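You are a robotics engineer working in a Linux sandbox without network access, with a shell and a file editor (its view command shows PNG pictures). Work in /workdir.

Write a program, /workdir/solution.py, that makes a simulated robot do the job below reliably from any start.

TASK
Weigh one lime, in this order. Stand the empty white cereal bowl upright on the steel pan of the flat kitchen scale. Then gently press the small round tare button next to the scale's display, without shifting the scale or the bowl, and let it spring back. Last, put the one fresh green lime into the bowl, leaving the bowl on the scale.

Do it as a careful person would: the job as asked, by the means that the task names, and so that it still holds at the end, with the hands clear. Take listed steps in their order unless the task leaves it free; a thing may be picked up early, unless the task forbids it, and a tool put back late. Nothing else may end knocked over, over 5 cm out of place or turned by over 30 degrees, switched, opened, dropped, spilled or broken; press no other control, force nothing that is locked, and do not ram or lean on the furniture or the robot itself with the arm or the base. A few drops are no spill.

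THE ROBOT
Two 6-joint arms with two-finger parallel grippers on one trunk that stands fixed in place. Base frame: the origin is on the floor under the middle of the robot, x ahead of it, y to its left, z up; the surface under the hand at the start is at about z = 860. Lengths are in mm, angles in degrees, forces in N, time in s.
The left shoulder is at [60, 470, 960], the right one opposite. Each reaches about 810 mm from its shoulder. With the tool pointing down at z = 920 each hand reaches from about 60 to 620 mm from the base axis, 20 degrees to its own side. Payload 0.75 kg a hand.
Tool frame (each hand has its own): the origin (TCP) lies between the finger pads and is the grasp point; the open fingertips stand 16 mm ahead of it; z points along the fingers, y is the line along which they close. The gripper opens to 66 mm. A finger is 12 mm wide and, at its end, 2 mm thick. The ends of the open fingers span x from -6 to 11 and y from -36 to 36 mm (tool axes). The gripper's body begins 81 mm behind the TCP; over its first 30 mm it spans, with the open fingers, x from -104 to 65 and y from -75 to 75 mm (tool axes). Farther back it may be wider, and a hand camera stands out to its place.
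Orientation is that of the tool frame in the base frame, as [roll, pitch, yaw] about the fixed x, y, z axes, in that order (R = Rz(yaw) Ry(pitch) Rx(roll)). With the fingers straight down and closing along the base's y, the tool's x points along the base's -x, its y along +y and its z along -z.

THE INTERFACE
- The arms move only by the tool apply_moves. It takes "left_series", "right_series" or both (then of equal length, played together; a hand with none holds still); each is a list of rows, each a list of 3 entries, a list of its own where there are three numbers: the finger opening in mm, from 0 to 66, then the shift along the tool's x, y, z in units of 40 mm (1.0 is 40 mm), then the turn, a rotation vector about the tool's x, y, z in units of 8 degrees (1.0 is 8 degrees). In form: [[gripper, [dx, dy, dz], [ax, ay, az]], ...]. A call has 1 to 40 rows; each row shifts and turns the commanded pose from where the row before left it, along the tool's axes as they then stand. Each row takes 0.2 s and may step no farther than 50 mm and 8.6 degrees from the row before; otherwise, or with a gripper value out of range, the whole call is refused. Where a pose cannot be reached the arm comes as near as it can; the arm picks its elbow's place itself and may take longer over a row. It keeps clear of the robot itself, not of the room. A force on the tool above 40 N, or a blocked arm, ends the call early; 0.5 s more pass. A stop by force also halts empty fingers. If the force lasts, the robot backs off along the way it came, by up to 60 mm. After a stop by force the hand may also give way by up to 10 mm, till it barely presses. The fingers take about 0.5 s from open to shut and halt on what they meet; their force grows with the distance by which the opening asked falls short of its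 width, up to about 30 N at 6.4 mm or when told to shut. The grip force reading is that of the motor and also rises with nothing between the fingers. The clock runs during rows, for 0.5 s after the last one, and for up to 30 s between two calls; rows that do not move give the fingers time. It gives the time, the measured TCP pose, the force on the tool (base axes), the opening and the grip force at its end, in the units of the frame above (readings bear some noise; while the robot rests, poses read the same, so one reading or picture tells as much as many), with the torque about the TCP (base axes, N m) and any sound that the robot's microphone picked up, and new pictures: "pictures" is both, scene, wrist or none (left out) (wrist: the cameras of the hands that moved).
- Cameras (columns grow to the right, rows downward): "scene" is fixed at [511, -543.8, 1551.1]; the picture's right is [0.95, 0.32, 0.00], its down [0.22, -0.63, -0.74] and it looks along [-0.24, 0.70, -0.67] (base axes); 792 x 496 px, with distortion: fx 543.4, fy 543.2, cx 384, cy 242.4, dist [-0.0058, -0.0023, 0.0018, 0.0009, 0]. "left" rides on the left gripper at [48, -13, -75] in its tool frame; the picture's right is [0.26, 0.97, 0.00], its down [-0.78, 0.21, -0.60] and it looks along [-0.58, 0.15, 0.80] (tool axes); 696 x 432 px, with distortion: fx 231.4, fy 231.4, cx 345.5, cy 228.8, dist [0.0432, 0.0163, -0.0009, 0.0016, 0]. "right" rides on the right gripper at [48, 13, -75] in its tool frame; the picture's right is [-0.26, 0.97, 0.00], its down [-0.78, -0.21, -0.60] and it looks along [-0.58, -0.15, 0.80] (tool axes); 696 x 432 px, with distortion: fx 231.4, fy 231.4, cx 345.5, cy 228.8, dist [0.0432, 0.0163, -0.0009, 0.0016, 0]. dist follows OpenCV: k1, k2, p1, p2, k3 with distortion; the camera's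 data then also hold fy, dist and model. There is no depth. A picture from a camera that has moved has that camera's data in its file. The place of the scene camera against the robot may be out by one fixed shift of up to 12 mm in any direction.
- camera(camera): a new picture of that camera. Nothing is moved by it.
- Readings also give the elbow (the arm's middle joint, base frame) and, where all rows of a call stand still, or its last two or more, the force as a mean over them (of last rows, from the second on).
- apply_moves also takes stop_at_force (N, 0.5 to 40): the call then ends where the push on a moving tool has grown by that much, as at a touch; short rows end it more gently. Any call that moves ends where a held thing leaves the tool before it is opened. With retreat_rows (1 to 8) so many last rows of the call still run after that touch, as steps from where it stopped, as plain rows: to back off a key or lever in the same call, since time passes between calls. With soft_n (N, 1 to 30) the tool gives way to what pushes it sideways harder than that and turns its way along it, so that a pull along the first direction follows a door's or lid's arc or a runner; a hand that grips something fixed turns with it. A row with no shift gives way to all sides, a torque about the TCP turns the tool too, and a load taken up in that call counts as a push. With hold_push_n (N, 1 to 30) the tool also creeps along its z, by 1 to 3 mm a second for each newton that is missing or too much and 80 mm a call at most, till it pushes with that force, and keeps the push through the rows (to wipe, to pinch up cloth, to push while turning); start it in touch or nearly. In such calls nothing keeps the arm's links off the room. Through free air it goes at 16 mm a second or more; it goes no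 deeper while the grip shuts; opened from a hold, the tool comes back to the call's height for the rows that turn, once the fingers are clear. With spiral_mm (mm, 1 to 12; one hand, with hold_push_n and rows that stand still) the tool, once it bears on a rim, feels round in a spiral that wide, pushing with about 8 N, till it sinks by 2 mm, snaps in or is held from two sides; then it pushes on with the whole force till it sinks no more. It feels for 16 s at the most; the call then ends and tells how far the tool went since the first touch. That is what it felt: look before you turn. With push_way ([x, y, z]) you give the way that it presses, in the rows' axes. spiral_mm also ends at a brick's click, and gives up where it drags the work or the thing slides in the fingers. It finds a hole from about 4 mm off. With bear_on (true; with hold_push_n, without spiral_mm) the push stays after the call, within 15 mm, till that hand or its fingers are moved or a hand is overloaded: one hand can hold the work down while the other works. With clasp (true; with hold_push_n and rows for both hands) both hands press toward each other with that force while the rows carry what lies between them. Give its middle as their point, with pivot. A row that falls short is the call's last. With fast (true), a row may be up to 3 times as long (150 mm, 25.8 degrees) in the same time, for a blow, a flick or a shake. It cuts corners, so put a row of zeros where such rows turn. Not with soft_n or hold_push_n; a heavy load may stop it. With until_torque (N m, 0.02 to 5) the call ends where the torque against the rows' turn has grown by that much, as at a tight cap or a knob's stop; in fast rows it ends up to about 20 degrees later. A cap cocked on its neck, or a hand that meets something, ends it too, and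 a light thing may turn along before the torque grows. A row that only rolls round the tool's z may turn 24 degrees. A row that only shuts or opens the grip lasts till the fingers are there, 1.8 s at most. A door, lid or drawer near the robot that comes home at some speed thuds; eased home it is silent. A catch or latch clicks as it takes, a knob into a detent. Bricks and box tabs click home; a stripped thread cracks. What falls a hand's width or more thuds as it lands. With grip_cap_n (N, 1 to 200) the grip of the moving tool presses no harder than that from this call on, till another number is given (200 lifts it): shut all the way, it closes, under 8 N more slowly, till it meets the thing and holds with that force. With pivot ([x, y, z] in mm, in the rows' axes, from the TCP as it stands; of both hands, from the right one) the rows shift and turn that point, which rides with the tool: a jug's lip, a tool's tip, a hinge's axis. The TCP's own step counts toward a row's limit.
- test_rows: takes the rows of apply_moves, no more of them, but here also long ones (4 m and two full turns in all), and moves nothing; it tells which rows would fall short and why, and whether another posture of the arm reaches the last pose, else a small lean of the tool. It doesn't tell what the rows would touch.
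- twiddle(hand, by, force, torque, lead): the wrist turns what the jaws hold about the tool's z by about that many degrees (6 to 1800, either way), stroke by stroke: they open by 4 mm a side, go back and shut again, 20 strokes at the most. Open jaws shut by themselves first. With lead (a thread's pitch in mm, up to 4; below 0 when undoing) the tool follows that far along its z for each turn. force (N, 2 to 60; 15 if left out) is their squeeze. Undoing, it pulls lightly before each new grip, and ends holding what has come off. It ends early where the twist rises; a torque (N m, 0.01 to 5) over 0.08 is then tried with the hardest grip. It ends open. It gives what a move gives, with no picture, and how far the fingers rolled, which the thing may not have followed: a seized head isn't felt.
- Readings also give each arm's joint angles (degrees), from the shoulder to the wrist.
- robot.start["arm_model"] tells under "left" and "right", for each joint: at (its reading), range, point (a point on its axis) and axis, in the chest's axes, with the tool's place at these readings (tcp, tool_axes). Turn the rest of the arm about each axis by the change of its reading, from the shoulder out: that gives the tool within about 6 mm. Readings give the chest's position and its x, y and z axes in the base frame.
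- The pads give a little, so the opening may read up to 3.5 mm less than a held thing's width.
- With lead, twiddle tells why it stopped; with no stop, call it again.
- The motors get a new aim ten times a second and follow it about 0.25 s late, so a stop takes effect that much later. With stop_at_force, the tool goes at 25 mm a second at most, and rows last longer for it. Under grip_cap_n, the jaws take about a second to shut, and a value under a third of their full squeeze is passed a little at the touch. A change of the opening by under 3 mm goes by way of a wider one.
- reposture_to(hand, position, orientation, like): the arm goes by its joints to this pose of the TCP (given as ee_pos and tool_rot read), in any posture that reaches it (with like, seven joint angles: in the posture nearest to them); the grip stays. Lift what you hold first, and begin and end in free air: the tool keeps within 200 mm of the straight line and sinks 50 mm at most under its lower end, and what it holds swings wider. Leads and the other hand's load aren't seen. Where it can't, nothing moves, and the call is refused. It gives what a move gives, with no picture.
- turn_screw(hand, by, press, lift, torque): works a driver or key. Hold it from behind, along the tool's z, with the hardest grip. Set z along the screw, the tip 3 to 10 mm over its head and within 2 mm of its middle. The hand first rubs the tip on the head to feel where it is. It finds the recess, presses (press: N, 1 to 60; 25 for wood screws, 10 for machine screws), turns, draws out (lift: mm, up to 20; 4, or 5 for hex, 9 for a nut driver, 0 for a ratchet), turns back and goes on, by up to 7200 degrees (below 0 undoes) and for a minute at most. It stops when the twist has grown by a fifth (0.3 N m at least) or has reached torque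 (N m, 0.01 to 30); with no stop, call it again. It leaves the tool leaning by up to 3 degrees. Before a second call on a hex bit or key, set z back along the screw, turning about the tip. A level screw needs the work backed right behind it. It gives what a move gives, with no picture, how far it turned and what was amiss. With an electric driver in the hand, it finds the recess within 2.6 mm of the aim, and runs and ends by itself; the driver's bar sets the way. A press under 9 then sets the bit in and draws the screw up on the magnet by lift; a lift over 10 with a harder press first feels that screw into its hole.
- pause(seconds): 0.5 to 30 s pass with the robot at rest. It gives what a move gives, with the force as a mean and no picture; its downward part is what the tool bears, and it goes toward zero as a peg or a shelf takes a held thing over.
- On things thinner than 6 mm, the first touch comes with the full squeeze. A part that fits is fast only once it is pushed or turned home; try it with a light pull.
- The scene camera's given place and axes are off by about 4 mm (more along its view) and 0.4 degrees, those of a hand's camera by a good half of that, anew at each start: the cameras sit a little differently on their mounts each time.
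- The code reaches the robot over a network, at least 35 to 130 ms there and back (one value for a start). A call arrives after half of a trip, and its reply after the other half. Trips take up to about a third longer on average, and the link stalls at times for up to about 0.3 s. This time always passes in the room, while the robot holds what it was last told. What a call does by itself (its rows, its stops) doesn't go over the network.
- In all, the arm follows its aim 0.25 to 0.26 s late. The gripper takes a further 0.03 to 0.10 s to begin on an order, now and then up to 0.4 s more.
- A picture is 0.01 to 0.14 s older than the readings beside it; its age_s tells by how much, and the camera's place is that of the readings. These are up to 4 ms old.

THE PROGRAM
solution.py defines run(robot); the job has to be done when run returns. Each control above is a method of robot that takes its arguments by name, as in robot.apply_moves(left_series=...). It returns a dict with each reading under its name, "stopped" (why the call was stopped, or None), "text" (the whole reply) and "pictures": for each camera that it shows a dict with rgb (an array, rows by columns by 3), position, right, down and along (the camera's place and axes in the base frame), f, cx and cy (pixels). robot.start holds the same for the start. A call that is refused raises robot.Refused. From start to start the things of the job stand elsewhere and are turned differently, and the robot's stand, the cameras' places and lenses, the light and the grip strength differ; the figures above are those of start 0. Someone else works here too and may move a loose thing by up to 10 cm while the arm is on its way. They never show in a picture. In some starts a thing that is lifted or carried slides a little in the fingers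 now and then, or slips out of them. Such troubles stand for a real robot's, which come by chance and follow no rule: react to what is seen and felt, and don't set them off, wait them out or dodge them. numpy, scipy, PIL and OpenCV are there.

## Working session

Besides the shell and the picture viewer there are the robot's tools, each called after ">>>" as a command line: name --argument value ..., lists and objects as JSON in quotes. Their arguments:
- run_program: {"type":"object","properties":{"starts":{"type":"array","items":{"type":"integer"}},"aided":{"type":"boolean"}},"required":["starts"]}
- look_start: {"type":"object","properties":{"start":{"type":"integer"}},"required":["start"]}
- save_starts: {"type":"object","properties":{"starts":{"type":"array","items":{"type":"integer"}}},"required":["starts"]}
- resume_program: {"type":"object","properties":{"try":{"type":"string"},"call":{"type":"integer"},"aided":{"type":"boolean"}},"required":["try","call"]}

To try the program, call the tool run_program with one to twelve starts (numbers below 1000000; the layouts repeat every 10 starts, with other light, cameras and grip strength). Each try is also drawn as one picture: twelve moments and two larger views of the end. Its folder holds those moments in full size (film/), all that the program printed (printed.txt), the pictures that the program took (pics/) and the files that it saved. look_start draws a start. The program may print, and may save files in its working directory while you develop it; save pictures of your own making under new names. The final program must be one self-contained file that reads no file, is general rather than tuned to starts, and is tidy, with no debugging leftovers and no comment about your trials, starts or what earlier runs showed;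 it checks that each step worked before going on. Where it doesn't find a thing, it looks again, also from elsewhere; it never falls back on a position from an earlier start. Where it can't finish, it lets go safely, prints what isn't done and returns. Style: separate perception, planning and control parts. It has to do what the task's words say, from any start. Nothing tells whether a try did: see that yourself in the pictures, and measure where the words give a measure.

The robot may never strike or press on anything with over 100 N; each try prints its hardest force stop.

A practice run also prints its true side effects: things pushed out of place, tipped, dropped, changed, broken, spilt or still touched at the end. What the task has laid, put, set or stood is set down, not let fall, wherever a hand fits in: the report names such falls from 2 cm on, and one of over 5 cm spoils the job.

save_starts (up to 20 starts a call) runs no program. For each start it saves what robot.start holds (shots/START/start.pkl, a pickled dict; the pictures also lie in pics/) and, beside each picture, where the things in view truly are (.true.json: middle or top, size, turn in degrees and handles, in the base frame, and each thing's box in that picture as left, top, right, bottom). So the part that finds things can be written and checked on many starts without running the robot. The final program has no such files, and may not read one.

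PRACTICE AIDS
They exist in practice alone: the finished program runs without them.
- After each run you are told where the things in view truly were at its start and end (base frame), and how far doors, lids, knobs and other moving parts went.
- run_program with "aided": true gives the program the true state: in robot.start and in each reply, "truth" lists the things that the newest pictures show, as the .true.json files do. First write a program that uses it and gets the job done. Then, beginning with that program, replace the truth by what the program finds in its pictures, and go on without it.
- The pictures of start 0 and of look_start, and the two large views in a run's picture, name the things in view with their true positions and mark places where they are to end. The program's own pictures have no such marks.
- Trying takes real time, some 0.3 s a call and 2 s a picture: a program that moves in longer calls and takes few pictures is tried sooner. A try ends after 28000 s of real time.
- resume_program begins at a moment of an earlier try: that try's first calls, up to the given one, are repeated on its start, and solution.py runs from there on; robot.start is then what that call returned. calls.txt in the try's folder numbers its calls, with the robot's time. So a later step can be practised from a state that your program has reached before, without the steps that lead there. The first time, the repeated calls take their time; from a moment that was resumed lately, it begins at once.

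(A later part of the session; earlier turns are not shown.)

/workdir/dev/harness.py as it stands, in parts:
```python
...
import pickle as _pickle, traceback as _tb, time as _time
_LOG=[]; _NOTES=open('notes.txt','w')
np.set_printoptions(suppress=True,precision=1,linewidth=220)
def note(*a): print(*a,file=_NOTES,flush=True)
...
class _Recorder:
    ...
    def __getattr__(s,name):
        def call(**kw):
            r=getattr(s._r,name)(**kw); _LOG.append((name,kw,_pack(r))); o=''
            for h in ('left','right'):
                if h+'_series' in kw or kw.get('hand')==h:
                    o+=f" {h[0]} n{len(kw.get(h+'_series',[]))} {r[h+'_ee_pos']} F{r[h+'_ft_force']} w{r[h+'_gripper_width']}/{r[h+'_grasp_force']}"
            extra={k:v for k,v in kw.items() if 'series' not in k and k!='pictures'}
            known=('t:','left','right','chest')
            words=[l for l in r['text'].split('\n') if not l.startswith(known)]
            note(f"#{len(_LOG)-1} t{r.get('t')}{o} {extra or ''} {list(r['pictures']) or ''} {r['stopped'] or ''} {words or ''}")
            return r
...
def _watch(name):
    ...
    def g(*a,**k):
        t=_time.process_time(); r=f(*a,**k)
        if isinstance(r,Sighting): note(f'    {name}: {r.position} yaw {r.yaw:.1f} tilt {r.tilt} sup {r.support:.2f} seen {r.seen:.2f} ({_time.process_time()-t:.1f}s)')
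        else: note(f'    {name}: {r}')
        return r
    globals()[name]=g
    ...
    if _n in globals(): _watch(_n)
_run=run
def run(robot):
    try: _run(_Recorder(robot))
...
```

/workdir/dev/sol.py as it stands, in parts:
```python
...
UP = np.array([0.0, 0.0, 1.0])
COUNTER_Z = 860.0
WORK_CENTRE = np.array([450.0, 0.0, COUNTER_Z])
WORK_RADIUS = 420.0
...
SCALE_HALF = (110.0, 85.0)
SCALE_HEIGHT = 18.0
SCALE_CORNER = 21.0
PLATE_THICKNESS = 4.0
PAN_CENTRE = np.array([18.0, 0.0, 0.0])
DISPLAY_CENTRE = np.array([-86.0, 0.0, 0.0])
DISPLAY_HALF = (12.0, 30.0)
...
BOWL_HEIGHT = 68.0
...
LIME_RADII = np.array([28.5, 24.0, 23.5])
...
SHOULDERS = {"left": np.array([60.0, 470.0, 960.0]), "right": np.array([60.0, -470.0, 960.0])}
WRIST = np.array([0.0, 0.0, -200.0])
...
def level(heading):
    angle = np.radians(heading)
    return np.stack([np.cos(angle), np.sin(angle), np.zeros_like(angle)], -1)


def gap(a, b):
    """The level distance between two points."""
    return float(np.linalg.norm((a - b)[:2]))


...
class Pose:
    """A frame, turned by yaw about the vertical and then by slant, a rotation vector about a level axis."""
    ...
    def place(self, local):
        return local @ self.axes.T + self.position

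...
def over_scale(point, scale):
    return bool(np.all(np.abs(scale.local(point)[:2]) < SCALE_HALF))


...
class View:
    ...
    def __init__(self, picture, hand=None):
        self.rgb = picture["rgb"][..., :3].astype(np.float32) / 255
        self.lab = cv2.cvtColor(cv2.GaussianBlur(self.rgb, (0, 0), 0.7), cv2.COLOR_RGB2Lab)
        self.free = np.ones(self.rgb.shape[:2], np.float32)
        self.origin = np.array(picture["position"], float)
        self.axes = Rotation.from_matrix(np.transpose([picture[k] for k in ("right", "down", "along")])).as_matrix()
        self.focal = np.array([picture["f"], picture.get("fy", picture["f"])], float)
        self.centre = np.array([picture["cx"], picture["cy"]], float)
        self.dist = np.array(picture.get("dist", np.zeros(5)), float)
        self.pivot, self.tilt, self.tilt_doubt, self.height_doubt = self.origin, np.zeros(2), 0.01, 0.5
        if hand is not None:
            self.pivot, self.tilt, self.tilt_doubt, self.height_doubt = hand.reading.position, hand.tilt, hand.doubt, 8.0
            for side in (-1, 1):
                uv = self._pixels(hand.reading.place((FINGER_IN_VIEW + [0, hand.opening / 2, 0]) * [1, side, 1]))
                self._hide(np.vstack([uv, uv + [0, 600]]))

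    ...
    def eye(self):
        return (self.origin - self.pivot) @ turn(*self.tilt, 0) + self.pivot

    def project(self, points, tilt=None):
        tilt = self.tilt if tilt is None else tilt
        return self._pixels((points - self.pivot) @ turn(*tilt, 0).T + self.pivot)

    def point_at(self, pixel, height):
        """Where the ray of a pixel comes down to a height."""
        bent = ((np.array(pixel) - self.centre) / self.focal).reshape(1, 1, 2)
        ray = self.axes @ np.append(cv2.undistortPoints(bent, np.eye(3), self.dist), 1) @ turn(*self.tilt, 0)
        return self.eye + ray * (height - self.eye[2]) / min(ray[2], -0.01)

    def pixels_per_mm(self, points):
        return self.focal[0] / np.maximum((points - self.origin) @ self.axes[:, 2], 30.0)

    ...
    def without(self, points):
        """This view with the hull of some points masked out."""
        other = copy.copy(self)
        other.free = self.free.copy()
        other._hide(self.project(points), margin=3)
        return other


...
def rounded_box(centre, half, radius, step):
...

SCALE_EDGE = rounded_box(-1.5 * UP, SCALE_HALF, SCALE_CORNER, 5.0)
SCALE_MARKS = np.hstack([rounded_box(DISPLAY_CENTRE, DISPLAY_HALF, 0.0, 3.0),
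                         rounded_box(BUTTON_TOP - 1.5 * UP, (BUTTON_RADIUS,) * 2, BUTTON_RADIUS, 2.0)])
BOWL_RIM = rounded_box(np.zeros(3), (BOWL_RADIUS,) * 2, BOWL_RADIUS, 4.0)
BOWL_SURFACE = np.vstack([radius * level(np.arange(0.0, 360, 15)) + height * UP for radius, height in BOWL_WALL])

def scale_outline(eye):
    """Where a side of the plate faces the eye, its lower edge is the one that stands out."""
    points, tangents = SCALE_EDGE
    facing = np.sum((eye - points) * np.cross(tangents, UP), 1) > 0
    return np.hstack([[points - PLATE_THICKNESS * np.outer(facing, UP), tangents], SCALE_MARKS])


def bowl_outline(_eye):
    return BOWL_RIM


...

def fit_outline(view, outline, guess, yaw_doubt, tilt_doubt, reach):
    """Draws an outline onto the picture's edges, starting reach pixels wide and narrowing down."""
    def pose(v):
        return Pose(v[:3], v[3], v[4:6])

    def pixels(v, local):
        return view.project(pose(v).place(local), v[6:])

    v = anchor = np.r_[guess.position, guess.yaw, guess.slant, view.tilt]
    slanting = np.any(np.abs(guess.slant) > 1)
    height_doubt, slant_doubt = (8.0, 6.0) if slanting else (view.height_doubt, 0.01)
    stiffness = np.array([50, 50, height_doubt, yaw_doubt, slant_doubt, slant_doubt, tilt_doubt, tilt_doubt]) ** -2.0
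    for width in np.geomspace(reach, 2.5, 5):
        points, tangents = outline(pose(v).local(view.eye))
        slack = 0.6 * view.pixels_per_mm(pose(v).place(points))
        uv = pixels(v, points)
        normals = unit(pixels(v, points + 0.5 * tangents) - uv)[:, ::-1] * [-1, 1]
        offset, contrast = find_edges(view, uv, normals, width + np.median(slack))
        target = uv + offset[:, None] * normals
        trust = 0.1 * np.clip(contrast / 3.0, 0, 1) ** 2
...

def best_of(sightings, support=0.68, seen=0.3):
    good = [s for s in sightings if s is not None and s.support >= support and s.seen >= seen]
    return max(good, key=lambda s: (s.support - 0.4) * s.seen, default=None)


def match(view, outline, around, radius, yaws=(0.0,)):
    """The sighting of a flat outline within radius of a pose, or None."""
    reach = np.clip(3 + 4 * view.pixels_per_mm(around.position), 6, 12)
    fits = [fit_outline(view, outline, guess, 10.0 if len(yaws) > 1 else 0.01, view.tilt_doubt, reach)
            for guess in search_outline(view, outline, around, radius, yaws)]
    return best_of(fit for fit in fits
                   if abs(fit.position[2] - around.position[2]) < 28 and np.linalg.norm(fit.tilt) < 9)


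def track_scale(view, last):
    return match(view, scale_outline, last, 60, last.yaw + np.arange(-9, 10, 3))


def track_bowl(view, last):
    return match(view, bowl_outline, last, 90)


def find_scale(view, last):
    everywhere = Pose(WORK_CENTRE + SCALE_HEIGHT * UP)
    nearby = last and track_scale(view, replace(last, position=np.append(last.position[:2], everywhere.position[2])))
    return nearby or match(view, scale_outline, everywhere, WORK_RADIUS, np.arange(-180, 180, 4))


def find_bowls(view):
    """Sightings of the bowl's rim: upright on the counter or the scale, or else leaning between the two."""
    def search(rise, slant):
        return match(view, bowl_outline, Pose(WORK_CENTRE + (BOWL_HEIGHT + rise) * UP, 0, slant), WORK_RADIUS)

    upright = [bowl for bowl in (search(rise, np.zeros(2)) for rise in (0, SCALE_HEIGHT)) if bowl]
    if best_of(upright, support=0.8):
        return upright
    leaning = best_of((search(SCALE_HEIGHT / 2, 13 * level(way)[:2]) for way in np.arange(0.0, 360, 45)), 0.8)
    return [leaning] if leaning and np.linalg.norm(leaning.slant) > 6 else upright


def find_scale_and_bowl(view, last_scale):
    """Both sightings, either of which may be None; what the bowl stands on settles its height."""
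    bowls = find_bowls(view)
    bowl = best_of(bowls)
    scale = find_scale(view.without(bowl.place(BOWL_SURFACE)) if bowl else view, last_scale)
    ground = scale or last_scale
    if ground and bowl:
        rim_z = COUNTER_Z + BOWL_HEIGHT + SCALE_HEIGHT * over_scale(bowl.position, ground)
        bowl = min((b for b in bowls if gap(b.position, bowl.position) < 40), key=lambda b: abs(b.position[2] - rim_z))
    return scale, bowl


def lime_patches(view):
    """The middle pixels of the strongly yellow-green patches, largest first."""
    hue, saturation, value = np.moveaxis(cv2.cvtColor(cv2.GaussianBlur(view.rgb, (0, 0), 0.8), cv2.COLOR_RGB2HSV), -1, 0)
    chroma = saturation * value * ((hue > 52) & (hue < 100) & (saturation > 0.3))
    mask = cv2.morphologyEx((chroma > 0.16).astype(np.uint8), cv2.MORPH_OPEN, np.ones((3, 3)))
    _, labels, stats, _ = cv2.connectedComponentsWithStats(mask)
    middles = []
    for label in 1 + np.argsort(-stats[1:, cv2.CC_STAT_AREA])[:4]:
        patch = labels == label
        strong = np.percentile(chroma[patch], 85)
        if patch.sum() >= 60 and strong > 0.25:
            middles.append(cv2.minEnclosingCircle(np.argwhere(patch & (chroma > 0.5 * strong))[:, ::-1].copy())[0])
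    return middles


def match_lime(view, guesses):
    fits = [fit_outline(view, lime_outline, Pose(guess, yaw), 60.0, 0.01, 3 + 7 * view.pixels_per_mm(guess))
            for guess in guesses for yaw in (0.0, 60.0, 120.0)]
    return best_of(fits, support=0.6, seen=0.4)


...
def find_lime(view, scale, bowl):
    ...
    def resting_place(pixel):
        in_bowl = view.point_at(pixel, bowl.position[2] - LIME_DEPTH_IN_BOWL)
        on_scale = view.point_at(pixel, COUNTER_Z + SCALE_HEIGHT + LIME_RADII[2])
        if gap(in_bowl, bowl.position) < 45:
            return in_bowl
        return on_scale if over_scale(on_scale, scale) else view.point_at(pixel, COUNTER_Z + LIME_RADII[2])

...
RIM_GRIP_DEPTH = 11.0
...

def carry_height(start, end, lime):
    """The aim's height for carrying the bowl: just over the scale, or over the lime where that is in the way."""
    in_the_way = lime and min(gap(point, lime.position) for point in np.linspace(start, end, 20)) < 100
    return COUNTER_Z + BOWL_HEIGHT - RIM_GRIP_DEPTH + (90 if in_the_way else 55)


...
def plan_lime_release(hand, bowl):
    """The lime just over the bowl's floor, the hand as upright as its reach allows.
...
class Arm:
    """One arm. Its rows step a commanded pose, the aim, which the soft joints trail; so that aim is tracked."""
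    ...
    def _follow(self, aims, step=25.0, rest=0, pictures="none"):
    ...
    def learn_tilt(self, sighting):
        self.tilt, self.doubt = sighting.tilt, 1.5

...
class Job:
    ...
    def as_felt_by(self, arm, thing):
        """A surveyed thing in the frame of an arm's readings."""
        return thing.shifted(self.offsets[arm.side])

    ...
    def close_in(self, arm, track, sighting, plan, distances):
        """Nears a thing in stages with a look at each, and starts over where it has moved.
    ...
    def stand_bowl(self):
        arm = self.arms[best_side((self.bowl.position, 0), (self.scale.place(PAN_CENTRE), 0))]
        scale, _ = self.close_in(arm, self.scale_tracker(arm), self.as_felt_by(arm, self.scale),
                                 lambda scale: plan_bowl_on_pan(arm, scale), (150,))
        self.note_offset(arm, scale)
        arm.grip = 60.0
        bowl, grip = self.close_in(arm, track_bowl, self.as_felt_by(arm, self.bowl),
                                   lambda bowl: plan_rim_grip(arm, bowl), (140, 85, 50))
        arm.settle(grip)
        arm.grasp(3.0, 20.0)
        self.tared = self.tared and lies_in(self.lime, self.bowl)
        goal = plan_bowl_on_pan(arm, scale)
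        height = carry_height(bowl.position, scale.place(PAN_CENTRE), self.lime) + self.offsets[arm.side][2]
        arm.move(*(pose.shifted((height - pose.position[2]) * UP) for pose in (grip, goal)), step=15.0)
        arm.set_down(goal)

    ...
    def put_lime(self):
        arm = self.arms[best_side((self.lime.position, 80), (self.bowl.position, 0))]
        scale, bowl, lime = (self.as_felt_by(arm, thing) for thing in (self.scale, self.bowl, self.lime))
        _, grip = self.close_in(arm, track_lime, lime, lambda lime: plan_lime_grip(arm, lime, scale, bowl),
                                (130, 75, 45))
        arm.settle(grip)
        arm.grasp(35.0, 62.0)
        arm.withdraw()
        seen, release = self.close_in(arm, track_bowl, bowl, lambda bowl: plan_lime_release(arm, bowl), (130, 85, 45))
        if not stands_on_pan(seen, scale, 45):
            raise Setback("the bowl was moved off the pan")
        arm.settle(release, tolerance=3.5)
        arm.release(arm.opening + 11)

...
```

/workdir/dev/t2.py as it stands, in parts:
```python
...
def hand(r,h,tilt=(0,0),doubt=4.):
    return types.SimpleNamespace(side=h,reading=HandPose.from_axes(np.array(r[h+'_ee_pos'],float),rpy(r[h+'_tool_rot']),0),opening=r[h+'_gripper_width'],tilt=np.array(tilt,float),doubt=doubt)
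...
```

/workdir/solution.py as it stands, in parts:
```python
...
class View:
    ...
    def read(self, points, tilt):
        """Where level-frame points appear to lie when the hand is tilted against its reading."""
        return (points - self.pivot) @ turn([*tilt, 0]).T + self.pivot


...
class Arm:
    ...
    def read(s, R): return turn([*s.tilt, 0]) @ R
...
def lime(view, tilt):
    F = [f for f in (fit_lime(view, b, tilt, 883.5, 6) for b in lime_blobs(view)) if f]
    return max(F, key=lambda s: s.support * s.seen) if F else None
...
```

```bash
cd /workdir/dev; python3 - <<'EOF'
s=open('sol.py').read()
def rep(a,b,n=1):
    global s
    assert s.count(a)==n,(a,s.count(a)); s=s.replace(a,b)
rep("PLATE_THICKNESS = 4.0\n","")
rep('''SCALE_EDGE = rounded_box(-1.5 * UP, SCALE_HALF, SCALE_CORNER, 5.0)
SCALE_MARKS = np.hstack([rounded_box(DISPLAY_CENTRE, DISPLAY_HALF, 0.0, 3.0),
''','''SCALE_EDGES = np.hstack([rounded_box(-1.5 * UP, SCALE_HALF, SCALE_CORNER, 5.0),
                         rounded_box(DISPLAY_CENTRE, DISPLAY_HALF, 0.0, 3.0),
''')
rep(s[s.index("def scale_outline(eye):"):s.index("def bowl_outline")],'''def scale_outline(_eye):
    return SCALE_EDGES


''')
rep('''        self.pivot, self.tilt, self.tilt_doubt, self.height_doubt = self.origin, np.zeros(2), 0.01, 0.5
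''','''        self.pivot, self.tilt, self.tilt_doubt = self.origin, np.zeros(2), 0.01
''')
rep("self.pivot, self.tilt, self.tilt_doubt, self.height_doubt = hand.reading.position, hand.tilt, hand.doubt, 8.0","self.pivot, self.tilt, self.tilt_doubt = hand.reading.position, hand.tilt, hand.doubt")
rep('''    slanting = np.any(np.abs(guess.slant) > 1)
    height_doubt, slant_doubt = (8.0, 6.0) if slanting else (view.height_doubt, 0.01)
''','''    slant_doubt = 6.0 if np.linalg.norm(guess.slant) > 1 else 0.01
''')
rep("def fit_outline(view, outline, guess, yaw_doubt, tilt_doubt, reach):","def fit_outline(view, outline, guess, reach, height_doubt, yaw_doubt, tilt_doubt):")
rep("fit_outline(view, outline, guess, 10.0 if len(yaws) > 1 else 0.01, view.tilt_doubt, reach)","fit_outline(view, outline, guess, reach, 8.0, 10.0 if len(yaws) > 1 else 0.01, view.tilt_doubt)")
rep("fit_outline(view, lime_outline, Pose(guess, yaw), 60.0, 0.01, 3 + 7 * view.pixels_per_mm(guess))","fit_outline(view, lime_outline, Pose(guess, yaw), 3 + 7 * view.pixels_per_mm(guess), 4.0, 60.0, 0.01)")
rep("def best_of(sightings, support=0.68, seen=0.3):","def best_of(sightings, support=0.68, seen=0.27):")
rep(s[s.index("def find_scale(view, last):"):s.index("def lime_patches")],'''def find_scale(view, last):
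    everywhere = Pose(WORK_CENTRE + SCALE_HEIGHT * UP)
    return last and track_scale(view, last) or match(view, scale_outline, everywhere, WORK_RADIUS, range(-180, 180, 4))


def find_bowl(view):
    """The bowl's rim: upright on the counter or the scale, or else leaning between the two."""
    def search(rise, slant):
        return match(view, bowl_outline, Pose(WORK_CENTRE + (BOWL_HEIGHT + rise) * UP, 0, slant), WORK_RADIUS)

    upright = best_of(search(rise, np.zeros(2)) for rise in (0, SCALE_HEIGHT))
    if upright and upright.support > 0.8:
        return upright
    leaning = best_of((search(SCALE_HEIGHT / 2, 13 * level(way)[:2]) for way in np.arange(0.0, 360, 45)), 0.8)
    return leaning if leaning and np.linalg.norm(leaning.slant) > 6 else upright


def find_scale_and_bowl(view, last_scale):
    """Both sightings, either of which may be None; what the bowl stands on settles its distance."""
    bowl = find_bowl(view)
    scale = find_scale(view.without(bowl.place(BOWL_SURFACE)) if bowl else view, last_scale)
    if scale and bowl and np.linalg.norm(bowl.slant) < 1:
        pixel, rim_z = view.project(bowl.position), scale.position[2] + BOWL_HEIGHT
        on_scale = view.point_at(pixel, rim_z)
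        bowl.position = on_scale if over_scale(on_scale, scale) else view.point_at(pixel, rim_z - SCALE_HEIGHT)
    return scale, bowl


''')
rep('''        on_scale = view.point_at(pixel, COUNTER_Z + SCALE_HEIGHT + LIME_RADII[2])
''','''        on_scale = view.point_at(pixel, scale.position[2] + LIME_RADII[2])
''')
rep("else view.point_at(pixel, COUNTER_Z + LIME_RADII[2])","else view.point_at(pixel, on_scale[2] - SCALE_HEIGHT)")
rep('''def carry_height(start, end, lime):
    """The aim's height for carrying the bowl: just over the scale, or over the lime where that is in the way."""
    in_the_way = lime and min(gap(point, lime.position) for point in np.linspace(start, end, 20)) < 100
    return COUNTER_Z + BOWL_HEIGHT - RIM_GRIP_DEPTH + (90 if in_the_way else 55)
''','''def carry_height(bowl, scale, lime):
    """How far over its place on the pan the bowl is carried: low, unless the lime is in the way."""
    way = np.linspace(bowl.position, scale.place(PAN_CENTRE), 20)
    return 72 if lime and min(gap(point, lime.position) for point in way) < 100 else 37
''')
rep("height = carry_height(bowl.position, scale.place(PAN_CENTRE), self.lime) + self.offsets[arm.side][2]","height = goal.position[2] + carry_height(self.bowl, self.scale, self.lime)")
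rep("        bowl, grip = self.close_in(arm, track_bowl, self.as_felt_by(arm, self.bowl),\n                                   lambda","        _, grip = self.close_in(arm, track_bowl, self.as_felt_by(arm, self.bowl),\n                                lambda")
rep("self.tilt, self.doubt = sighting.tilt, 1.5","self.tilt, self.doubt = sighting.tilt, 1.2")
rep('''def find_scale(view, last):''','''def track_bowl_past_lime(view, last):
    """As track_bowl, for a hand that holds the lime."""
    return track_bowl(view.without(view.pivot + 36 * np.vstack([np.eye(3), -np.eye(3)])), last)


def find_scale(view, last):''')
rep("        seen, release = self.close_in(arm, track_bowl, bowl, lambda bowl: plan_lime_release(arm, bowl), (130, 85, 45))",
    "        seen, release = self.close_in(arm, track_bowl_past_lime, bowl, lambda bowl: plan_lime_release(arm, bowl),\n                                      (130, 85, 45))")
open('sol.py','w').write(s)
h=open('harness.py').read()
h=h.replace("_LOG=[];","_WATCH=['track_scale','track_bowl','track_lime','find_lime','find_scale_and_bowl','reads_zero','plan_lime_release']\n_LOG=[];")
h=h.replace("""        if isinstance(r,Sighting): note(f'    {name}: {r.position} yaw {r.yaw:.1f} tilt {r.tilt} sup {r.support:.2f} seen {r.seen:.2f} ({_time.process_time()-t:.1f}s)')
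        else: note(f'    {name}: {r}')
""","""        for x in (r if isinstance(r,tuple) else [r]):
            if isinstance(x,Sighting): note(f'    {name}: {x.position} yaw {x.yaw:.1f} slant {x.slant} tilt {x.tilt} sup {x.support:.2f} seen {x.seen:.2f} ({_time.process_time()-t:.1f}s)')
            elif isinstance(x,Pose): note(f'    {name}: {x.position} yaw {x.yaw:.1f} lean {np.linalg.norm(x.slant):.0f}')
            else: note(f'    {name}: {x}')
""")
h=h.replace("_run=run\n","""_follow=Arm._follow
def _f(s,*a,**k):
    _follow(s,*a,**k); print(f'        lag {s.lag} rot {s.reading.slant-s.aim.slant} {s.reading.yaw-s.aim.yaw:.1f} stretch {np.linalg.norm(s.aim.place(WRIST)-SHOULDERS[s.side]):.0f} q {np.array(s.reply[s.side+"_joint angles"])[4:]}',file=_NOTES)
Arm._follow=_f
_print=print
def print(*a,**k):
    _print(*a,**k)
    if 'file' not in k: _print('>>>',*a,file=_NOTES,flush=True)
_run=run
""")
h=h.replace("known=('t:','left','right','chest')","known=('t:','left','right','chest','taken')")
open('harness.py','w').write(h)
EOF
cat > build.sh <<'EOF'
cd /workdir/dev; cat sol.py harness.py > ../solution.py
EOF
sh build.sh; python3 t2.py | cut -c1-200
```

```text
0 3.0s [-3.3  5.8  7.6] y0 1.00/1.00 | [-2.3  8.4  7.6] y-0 0.85/1.00 
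     lime  | s [-3.8  4.2  8.6] y-19 1.00/1.00 | l None | r [  2.2 -18.    8. ] y1 1.00/0.53
1 2.7s [-9.4 -1.9  8.8] y0 0.99/1.00 | [-10.9  -2.9   8.8] y0 0.97/1.00 
     lime  | s [-8.3 -2.4  9.7] y7 0.78/1.00 | l None | r [-10.3  26.1   8.9] y-12 0.70/1.00
2 2.0s [ 1.9 -3.4  8.4] y0 1.00/1.00 | [ 0.6 -3.2  8.4] y-0 1.00/1.00 
     lime  | s [ 2.9 -5.1  9.3] y5 0.90/1.00 | l None | r None
3 2.7s [ 9.2 -8.8  0.5] y-0 0.94/1.00 | [ 10.2 -10.5   0.5] y0 0.95/1.00 
     lime  | s [ 8.1 -8.1  1.1] y11 0.88/1.00 | l [17.2  2.6  0.7] y13 1.00/0.63 | r [-17.1  12.7   2.8] y-2 1.00/1.00
4 2.5s [-5.8  3.2 10.1] y0 0.98/1.00 | [-6.9  2.8 10.1] y-0 1.00/1.00 
     lime  | s [-5.1  5.4 11.1] y13 1.00/1.00 | l None | r None
5 2.9s [3.  6.9 7.4] y0 0.97/1.00 | [1.5 6.6 7.4] y-0 1.00/0.84 
     lime  | s [2.5 7.6 8.1] y-8 0.95/1.00 | l None | r [6.1 7.  7.7] y-7 0.97/0.67
6 2.2s [  4.  -11.2   2. ] y1 0.99/1.00 | [  1.7 -12.7   2. ] y-0 0.95/1.00 
     lime  | s [  4.5 -12.9   3.1] y-15 0.97/1.00 | l [-28.2  23.3   2. ] y20 0.85/0.78 | r [-22.9  -7.1   2.4] y16 1.00/0.53
7 2.2s [-5.  -0.9  4.6] y1 1.00/1.00 | [-7.1 -0.1  4.6] y-0 0.98/1.00 
     lime  | s [-1.5 -4.7  4.8] y5 1.00/1.00 | l None | r [9.6 2.8 5.8] y-9 0.97/1.00
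8 2.5s [1.8 3.  3.7] y0 0.97/1.00 | [0.6 3.5 3.7] y0 1.00/1.00 
     lime  | s [ 3.4 -0.5  4.5] y-6 0.83/1.00 | l None | r [-26.4 -12.5   4.4] y-1 1.00/1.00
9 2.1s [-2.2 -1.5  3.6] y0 0.99/1.00 | [-3.8 -1.4  3.6] y-0 0.99/0.91 
     lime  | s [-2.3 -1.7  4.4] y-3 0.97/1.00 | l [-5.2  6.4  3.9] y2 1.00/1.00 | r [-8.2 -2.8  3.8] y-6 1.00/1.00
10 2.5s [-5.2 -8.9 12.3] y0 0.97/1.00 | [-4.8 -6.4 12.3] y-0 0.93/1.00 
     lime  | s [-4.9 -9.6 13.3] y-19 0.93/1.00 | l None | r [ -0.6 -19.8  12.5] y8 1.00/1.00
11 2.6s [-1.   6.5  3.5] y-0 0.99/1.00 | [-1.5  5.9  3.5] y-0 1.00/0.85 
     lime  | s [-2.3  9.8  4.3] y4 1.00/1.00 | l None | r [-12.4  25.3   2.5] y2 1.00/1.00
12 2.3s [ 2.5 10.1  3.3] y-0 0.99/1.00 | [ 3.3 11.6  3.3] y-0 0.98/1.00 
     lime  | s [1.4 6.9 3.9] y-19 1.00/1.00 | l None | r [-47.   17.9   3.8] y37 0.81/0.43
13 2.3s [ 0.9 10.   9. ] y0 0.82/1.00 | [-0.5 12.3  9. ] y-0 0.89/1.00 
     lime  | s [ 0.1 10.5  9.5] y-13 0.73/1.00 | l [11.6  5.8  9.3] y14 0.97/0.53 | r [-14.2   8.    8.6] y-3 1.00/1.00
14 2.2s [-5.   0.7  7.1] y0 0.97/1.00 | [-7.9  1.6  7.1] y-0 0.99/1.00 
     lime  | s [-3.  -2.5  7.9] y10 0.70/1.00 | l None | r None
15 2.6s [-6.8 -1.2  8.8] y-0 0.99/1.00 | [-6.5 -0.7  8.8] y-0 0.99/0.96 
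     lime  | s [-8.6  0.8  9.6] y-11 1.00/1.00 | l None | r [4.1 4.4 9.1] y2 1.00/0.65
16 2.8s [-2.3  7.6 14.6] y0 0.98/1.00 | [-2.5 10.6 14.6] y0 0.93/1.00 
     lime  | s [-2.7  6.  15.5] y-15 1.00/1.00 | l [-34.3  28.3  15.3] y-35 0.62/0.62 | r [-25.7  -0.6  15. ] y-14 0.67/1.00
17 2.2s [ 1.8 15.7  8.3] y-0 0.99/1.00 | [ 2.5 19.   8.3] y-0 0.91/1.00 
     lime  | s [ 3.7 13.3  8.6] y6 1.00/1.00 | l None | r [6.2 5.2 9.7] y-8 0.85/1.00
18 2.6s [-2.5  1.1 11.8] y-0 1.00/1.00 | [-2.9  1.1 11.8] y-0 1.00/1.00 
     lime  | s [-3.1  4.5 12.3] y16 1.00/1.00 | l None | r [-25.1 -11.2  11.4] y-21 0.92/1.00
19 2.8s [-1.2 -0.9  0. ] y0 1.00/1.00 | [-1.7 -0.8  0. ] y0 1.00/1.00 
     lime  | s [-2.2 -3.   0.9] y-4 0.87/1.00 | l None | r [-5.3  0.9  1.5] y-7 1.00/1.00
```

>>> run_program --starts '[0,1]' --aided true

```text
start 0: the program ran to its end; ended at 116 s after 62 calls; force stops 0; side effects: none; picture: runs/005_start0/film.png
truly, at the start (base frame, mm): cereal bowl middle [490.0, 230.0, 894.0], turned -90.0 degrees; kitchen scale pan top [548.0, 30.0, 878.0], turned -90.0 degrees; kitchen scale tare button middle [444.0, -25.0, 879.0], slid to -0.0 (shut 0.0, open 2.0); lime middle [423.0, -167.0, 883.0], turned -149.0 degrees; kitchen scale middle [530.0, 30.0, 869.0], turned -90.0 degrees; teaspoon middle [580.0, -110.0, 867.0], turned -5.0 degrees; mug middle [600.0, -220.0, 907.0], turned -130.0 degrees; measuring jug middle [610.0, 400.0, 932.0], turned -120.0 degrees
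truly, at the end (base frame, mm): cereal bowl middle [541.0, 12.0, 912.0], turned -96.0 degrees; kitchen scale pan top [548.0, 30.0, 878.0], turned -90.0 degrees; kitchen scale tare button middle [444.0, -25.0, 879.0], slid to -0.0 (shut 0.0, open 2.0); lime middle [554.0, 26.0, 911.0], turned 50.0 degrees; mug middle [560.0, -340.0, 907.0], turned -160.0 degrees; measuring jug middle [610.0, 400.0, 932.0], turned -120.0 degrees; mug middle [600.0, -220.0, 907.0], turned -130.0 degrees
truly, parts that move: kitchen scale tare button slides from 0 (shut) to 2 (open) mm: -0 at the start, -0 to 2 on the way, -0 at the end; kettle switch turns from 0 (shut) to 14 (open) degrees: 0 at the start, 0 to 0 on the way, 0 at the end
Done: the bowl is on the scale, tared, with the lime in it.

start 1: the program ran to its end; ended at 99 s after 55 calls; force stops 0; side effects: none; picture: runs/005_start1/film.png
truly, at the start (base frame, mm): cereal bowl middle [440.0, 180.0, 894.0], turned -90.0 degrees; kitchen scale pan top [498.0, -20.0, 878.0], turned -90.0 degrees; kitchen scale tare button middle [394.0, -75.0, 879.0], slid to -0.0 (shut 0.0, open 2.0); lime middle [294.0, -253.0, 883.0], turned 163.0 degrees; kitchen scale middle [480.0, -20.0, 869.0], turned -90.0 degrees; teaspoon middle [530.0, -160.0, 867.0], turned -5.0 degrees; mug middle [550.0, -270.0, 907.0], turned -130.0 degrees; mug middle [510.0, -390.0, 907.0], turned -160.0 degrees; measuring jug middle [560.0, 350.0, 932.0], turned -120.0 degrees
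truly, at the end (base frame, mm): cereal bowl middle [501.0, -22.0, 912.0], turned -100.0 degrees; kitchen scale pan top [498.0, -20.0, 878.0], turned -90.0 degrees; kitchen scale tare button middle [394.0, -75.0, 879.0], slid to -0.0 (shut 0.0, open 2.0); lime middle [497.0, -15.0, 909.0], turned -136.0 degrees; mug middle [510.0, -390.0, 907.0], turned -160.0 degrees; measuring jug middle [560.0, 350.0, 932.0], turned -120.0 degrees; mug middle [550.0, -270.0, 907.0], turned -130.0 degrees; teaspoon middle [530.0, -160.0, 867.0], turned -5.0 degrees; kitchen scale middle [480.0, -20.0, 869.0], turned -90.0 degrees
truly, parts that move: kitchen scale tare button slides from 0 (shut) to 2 (open) mm: -0 at the start, -0 to 2 on the way, -0 at the end
Done: the bowl is on the scale, tared, with the lime in it.
```

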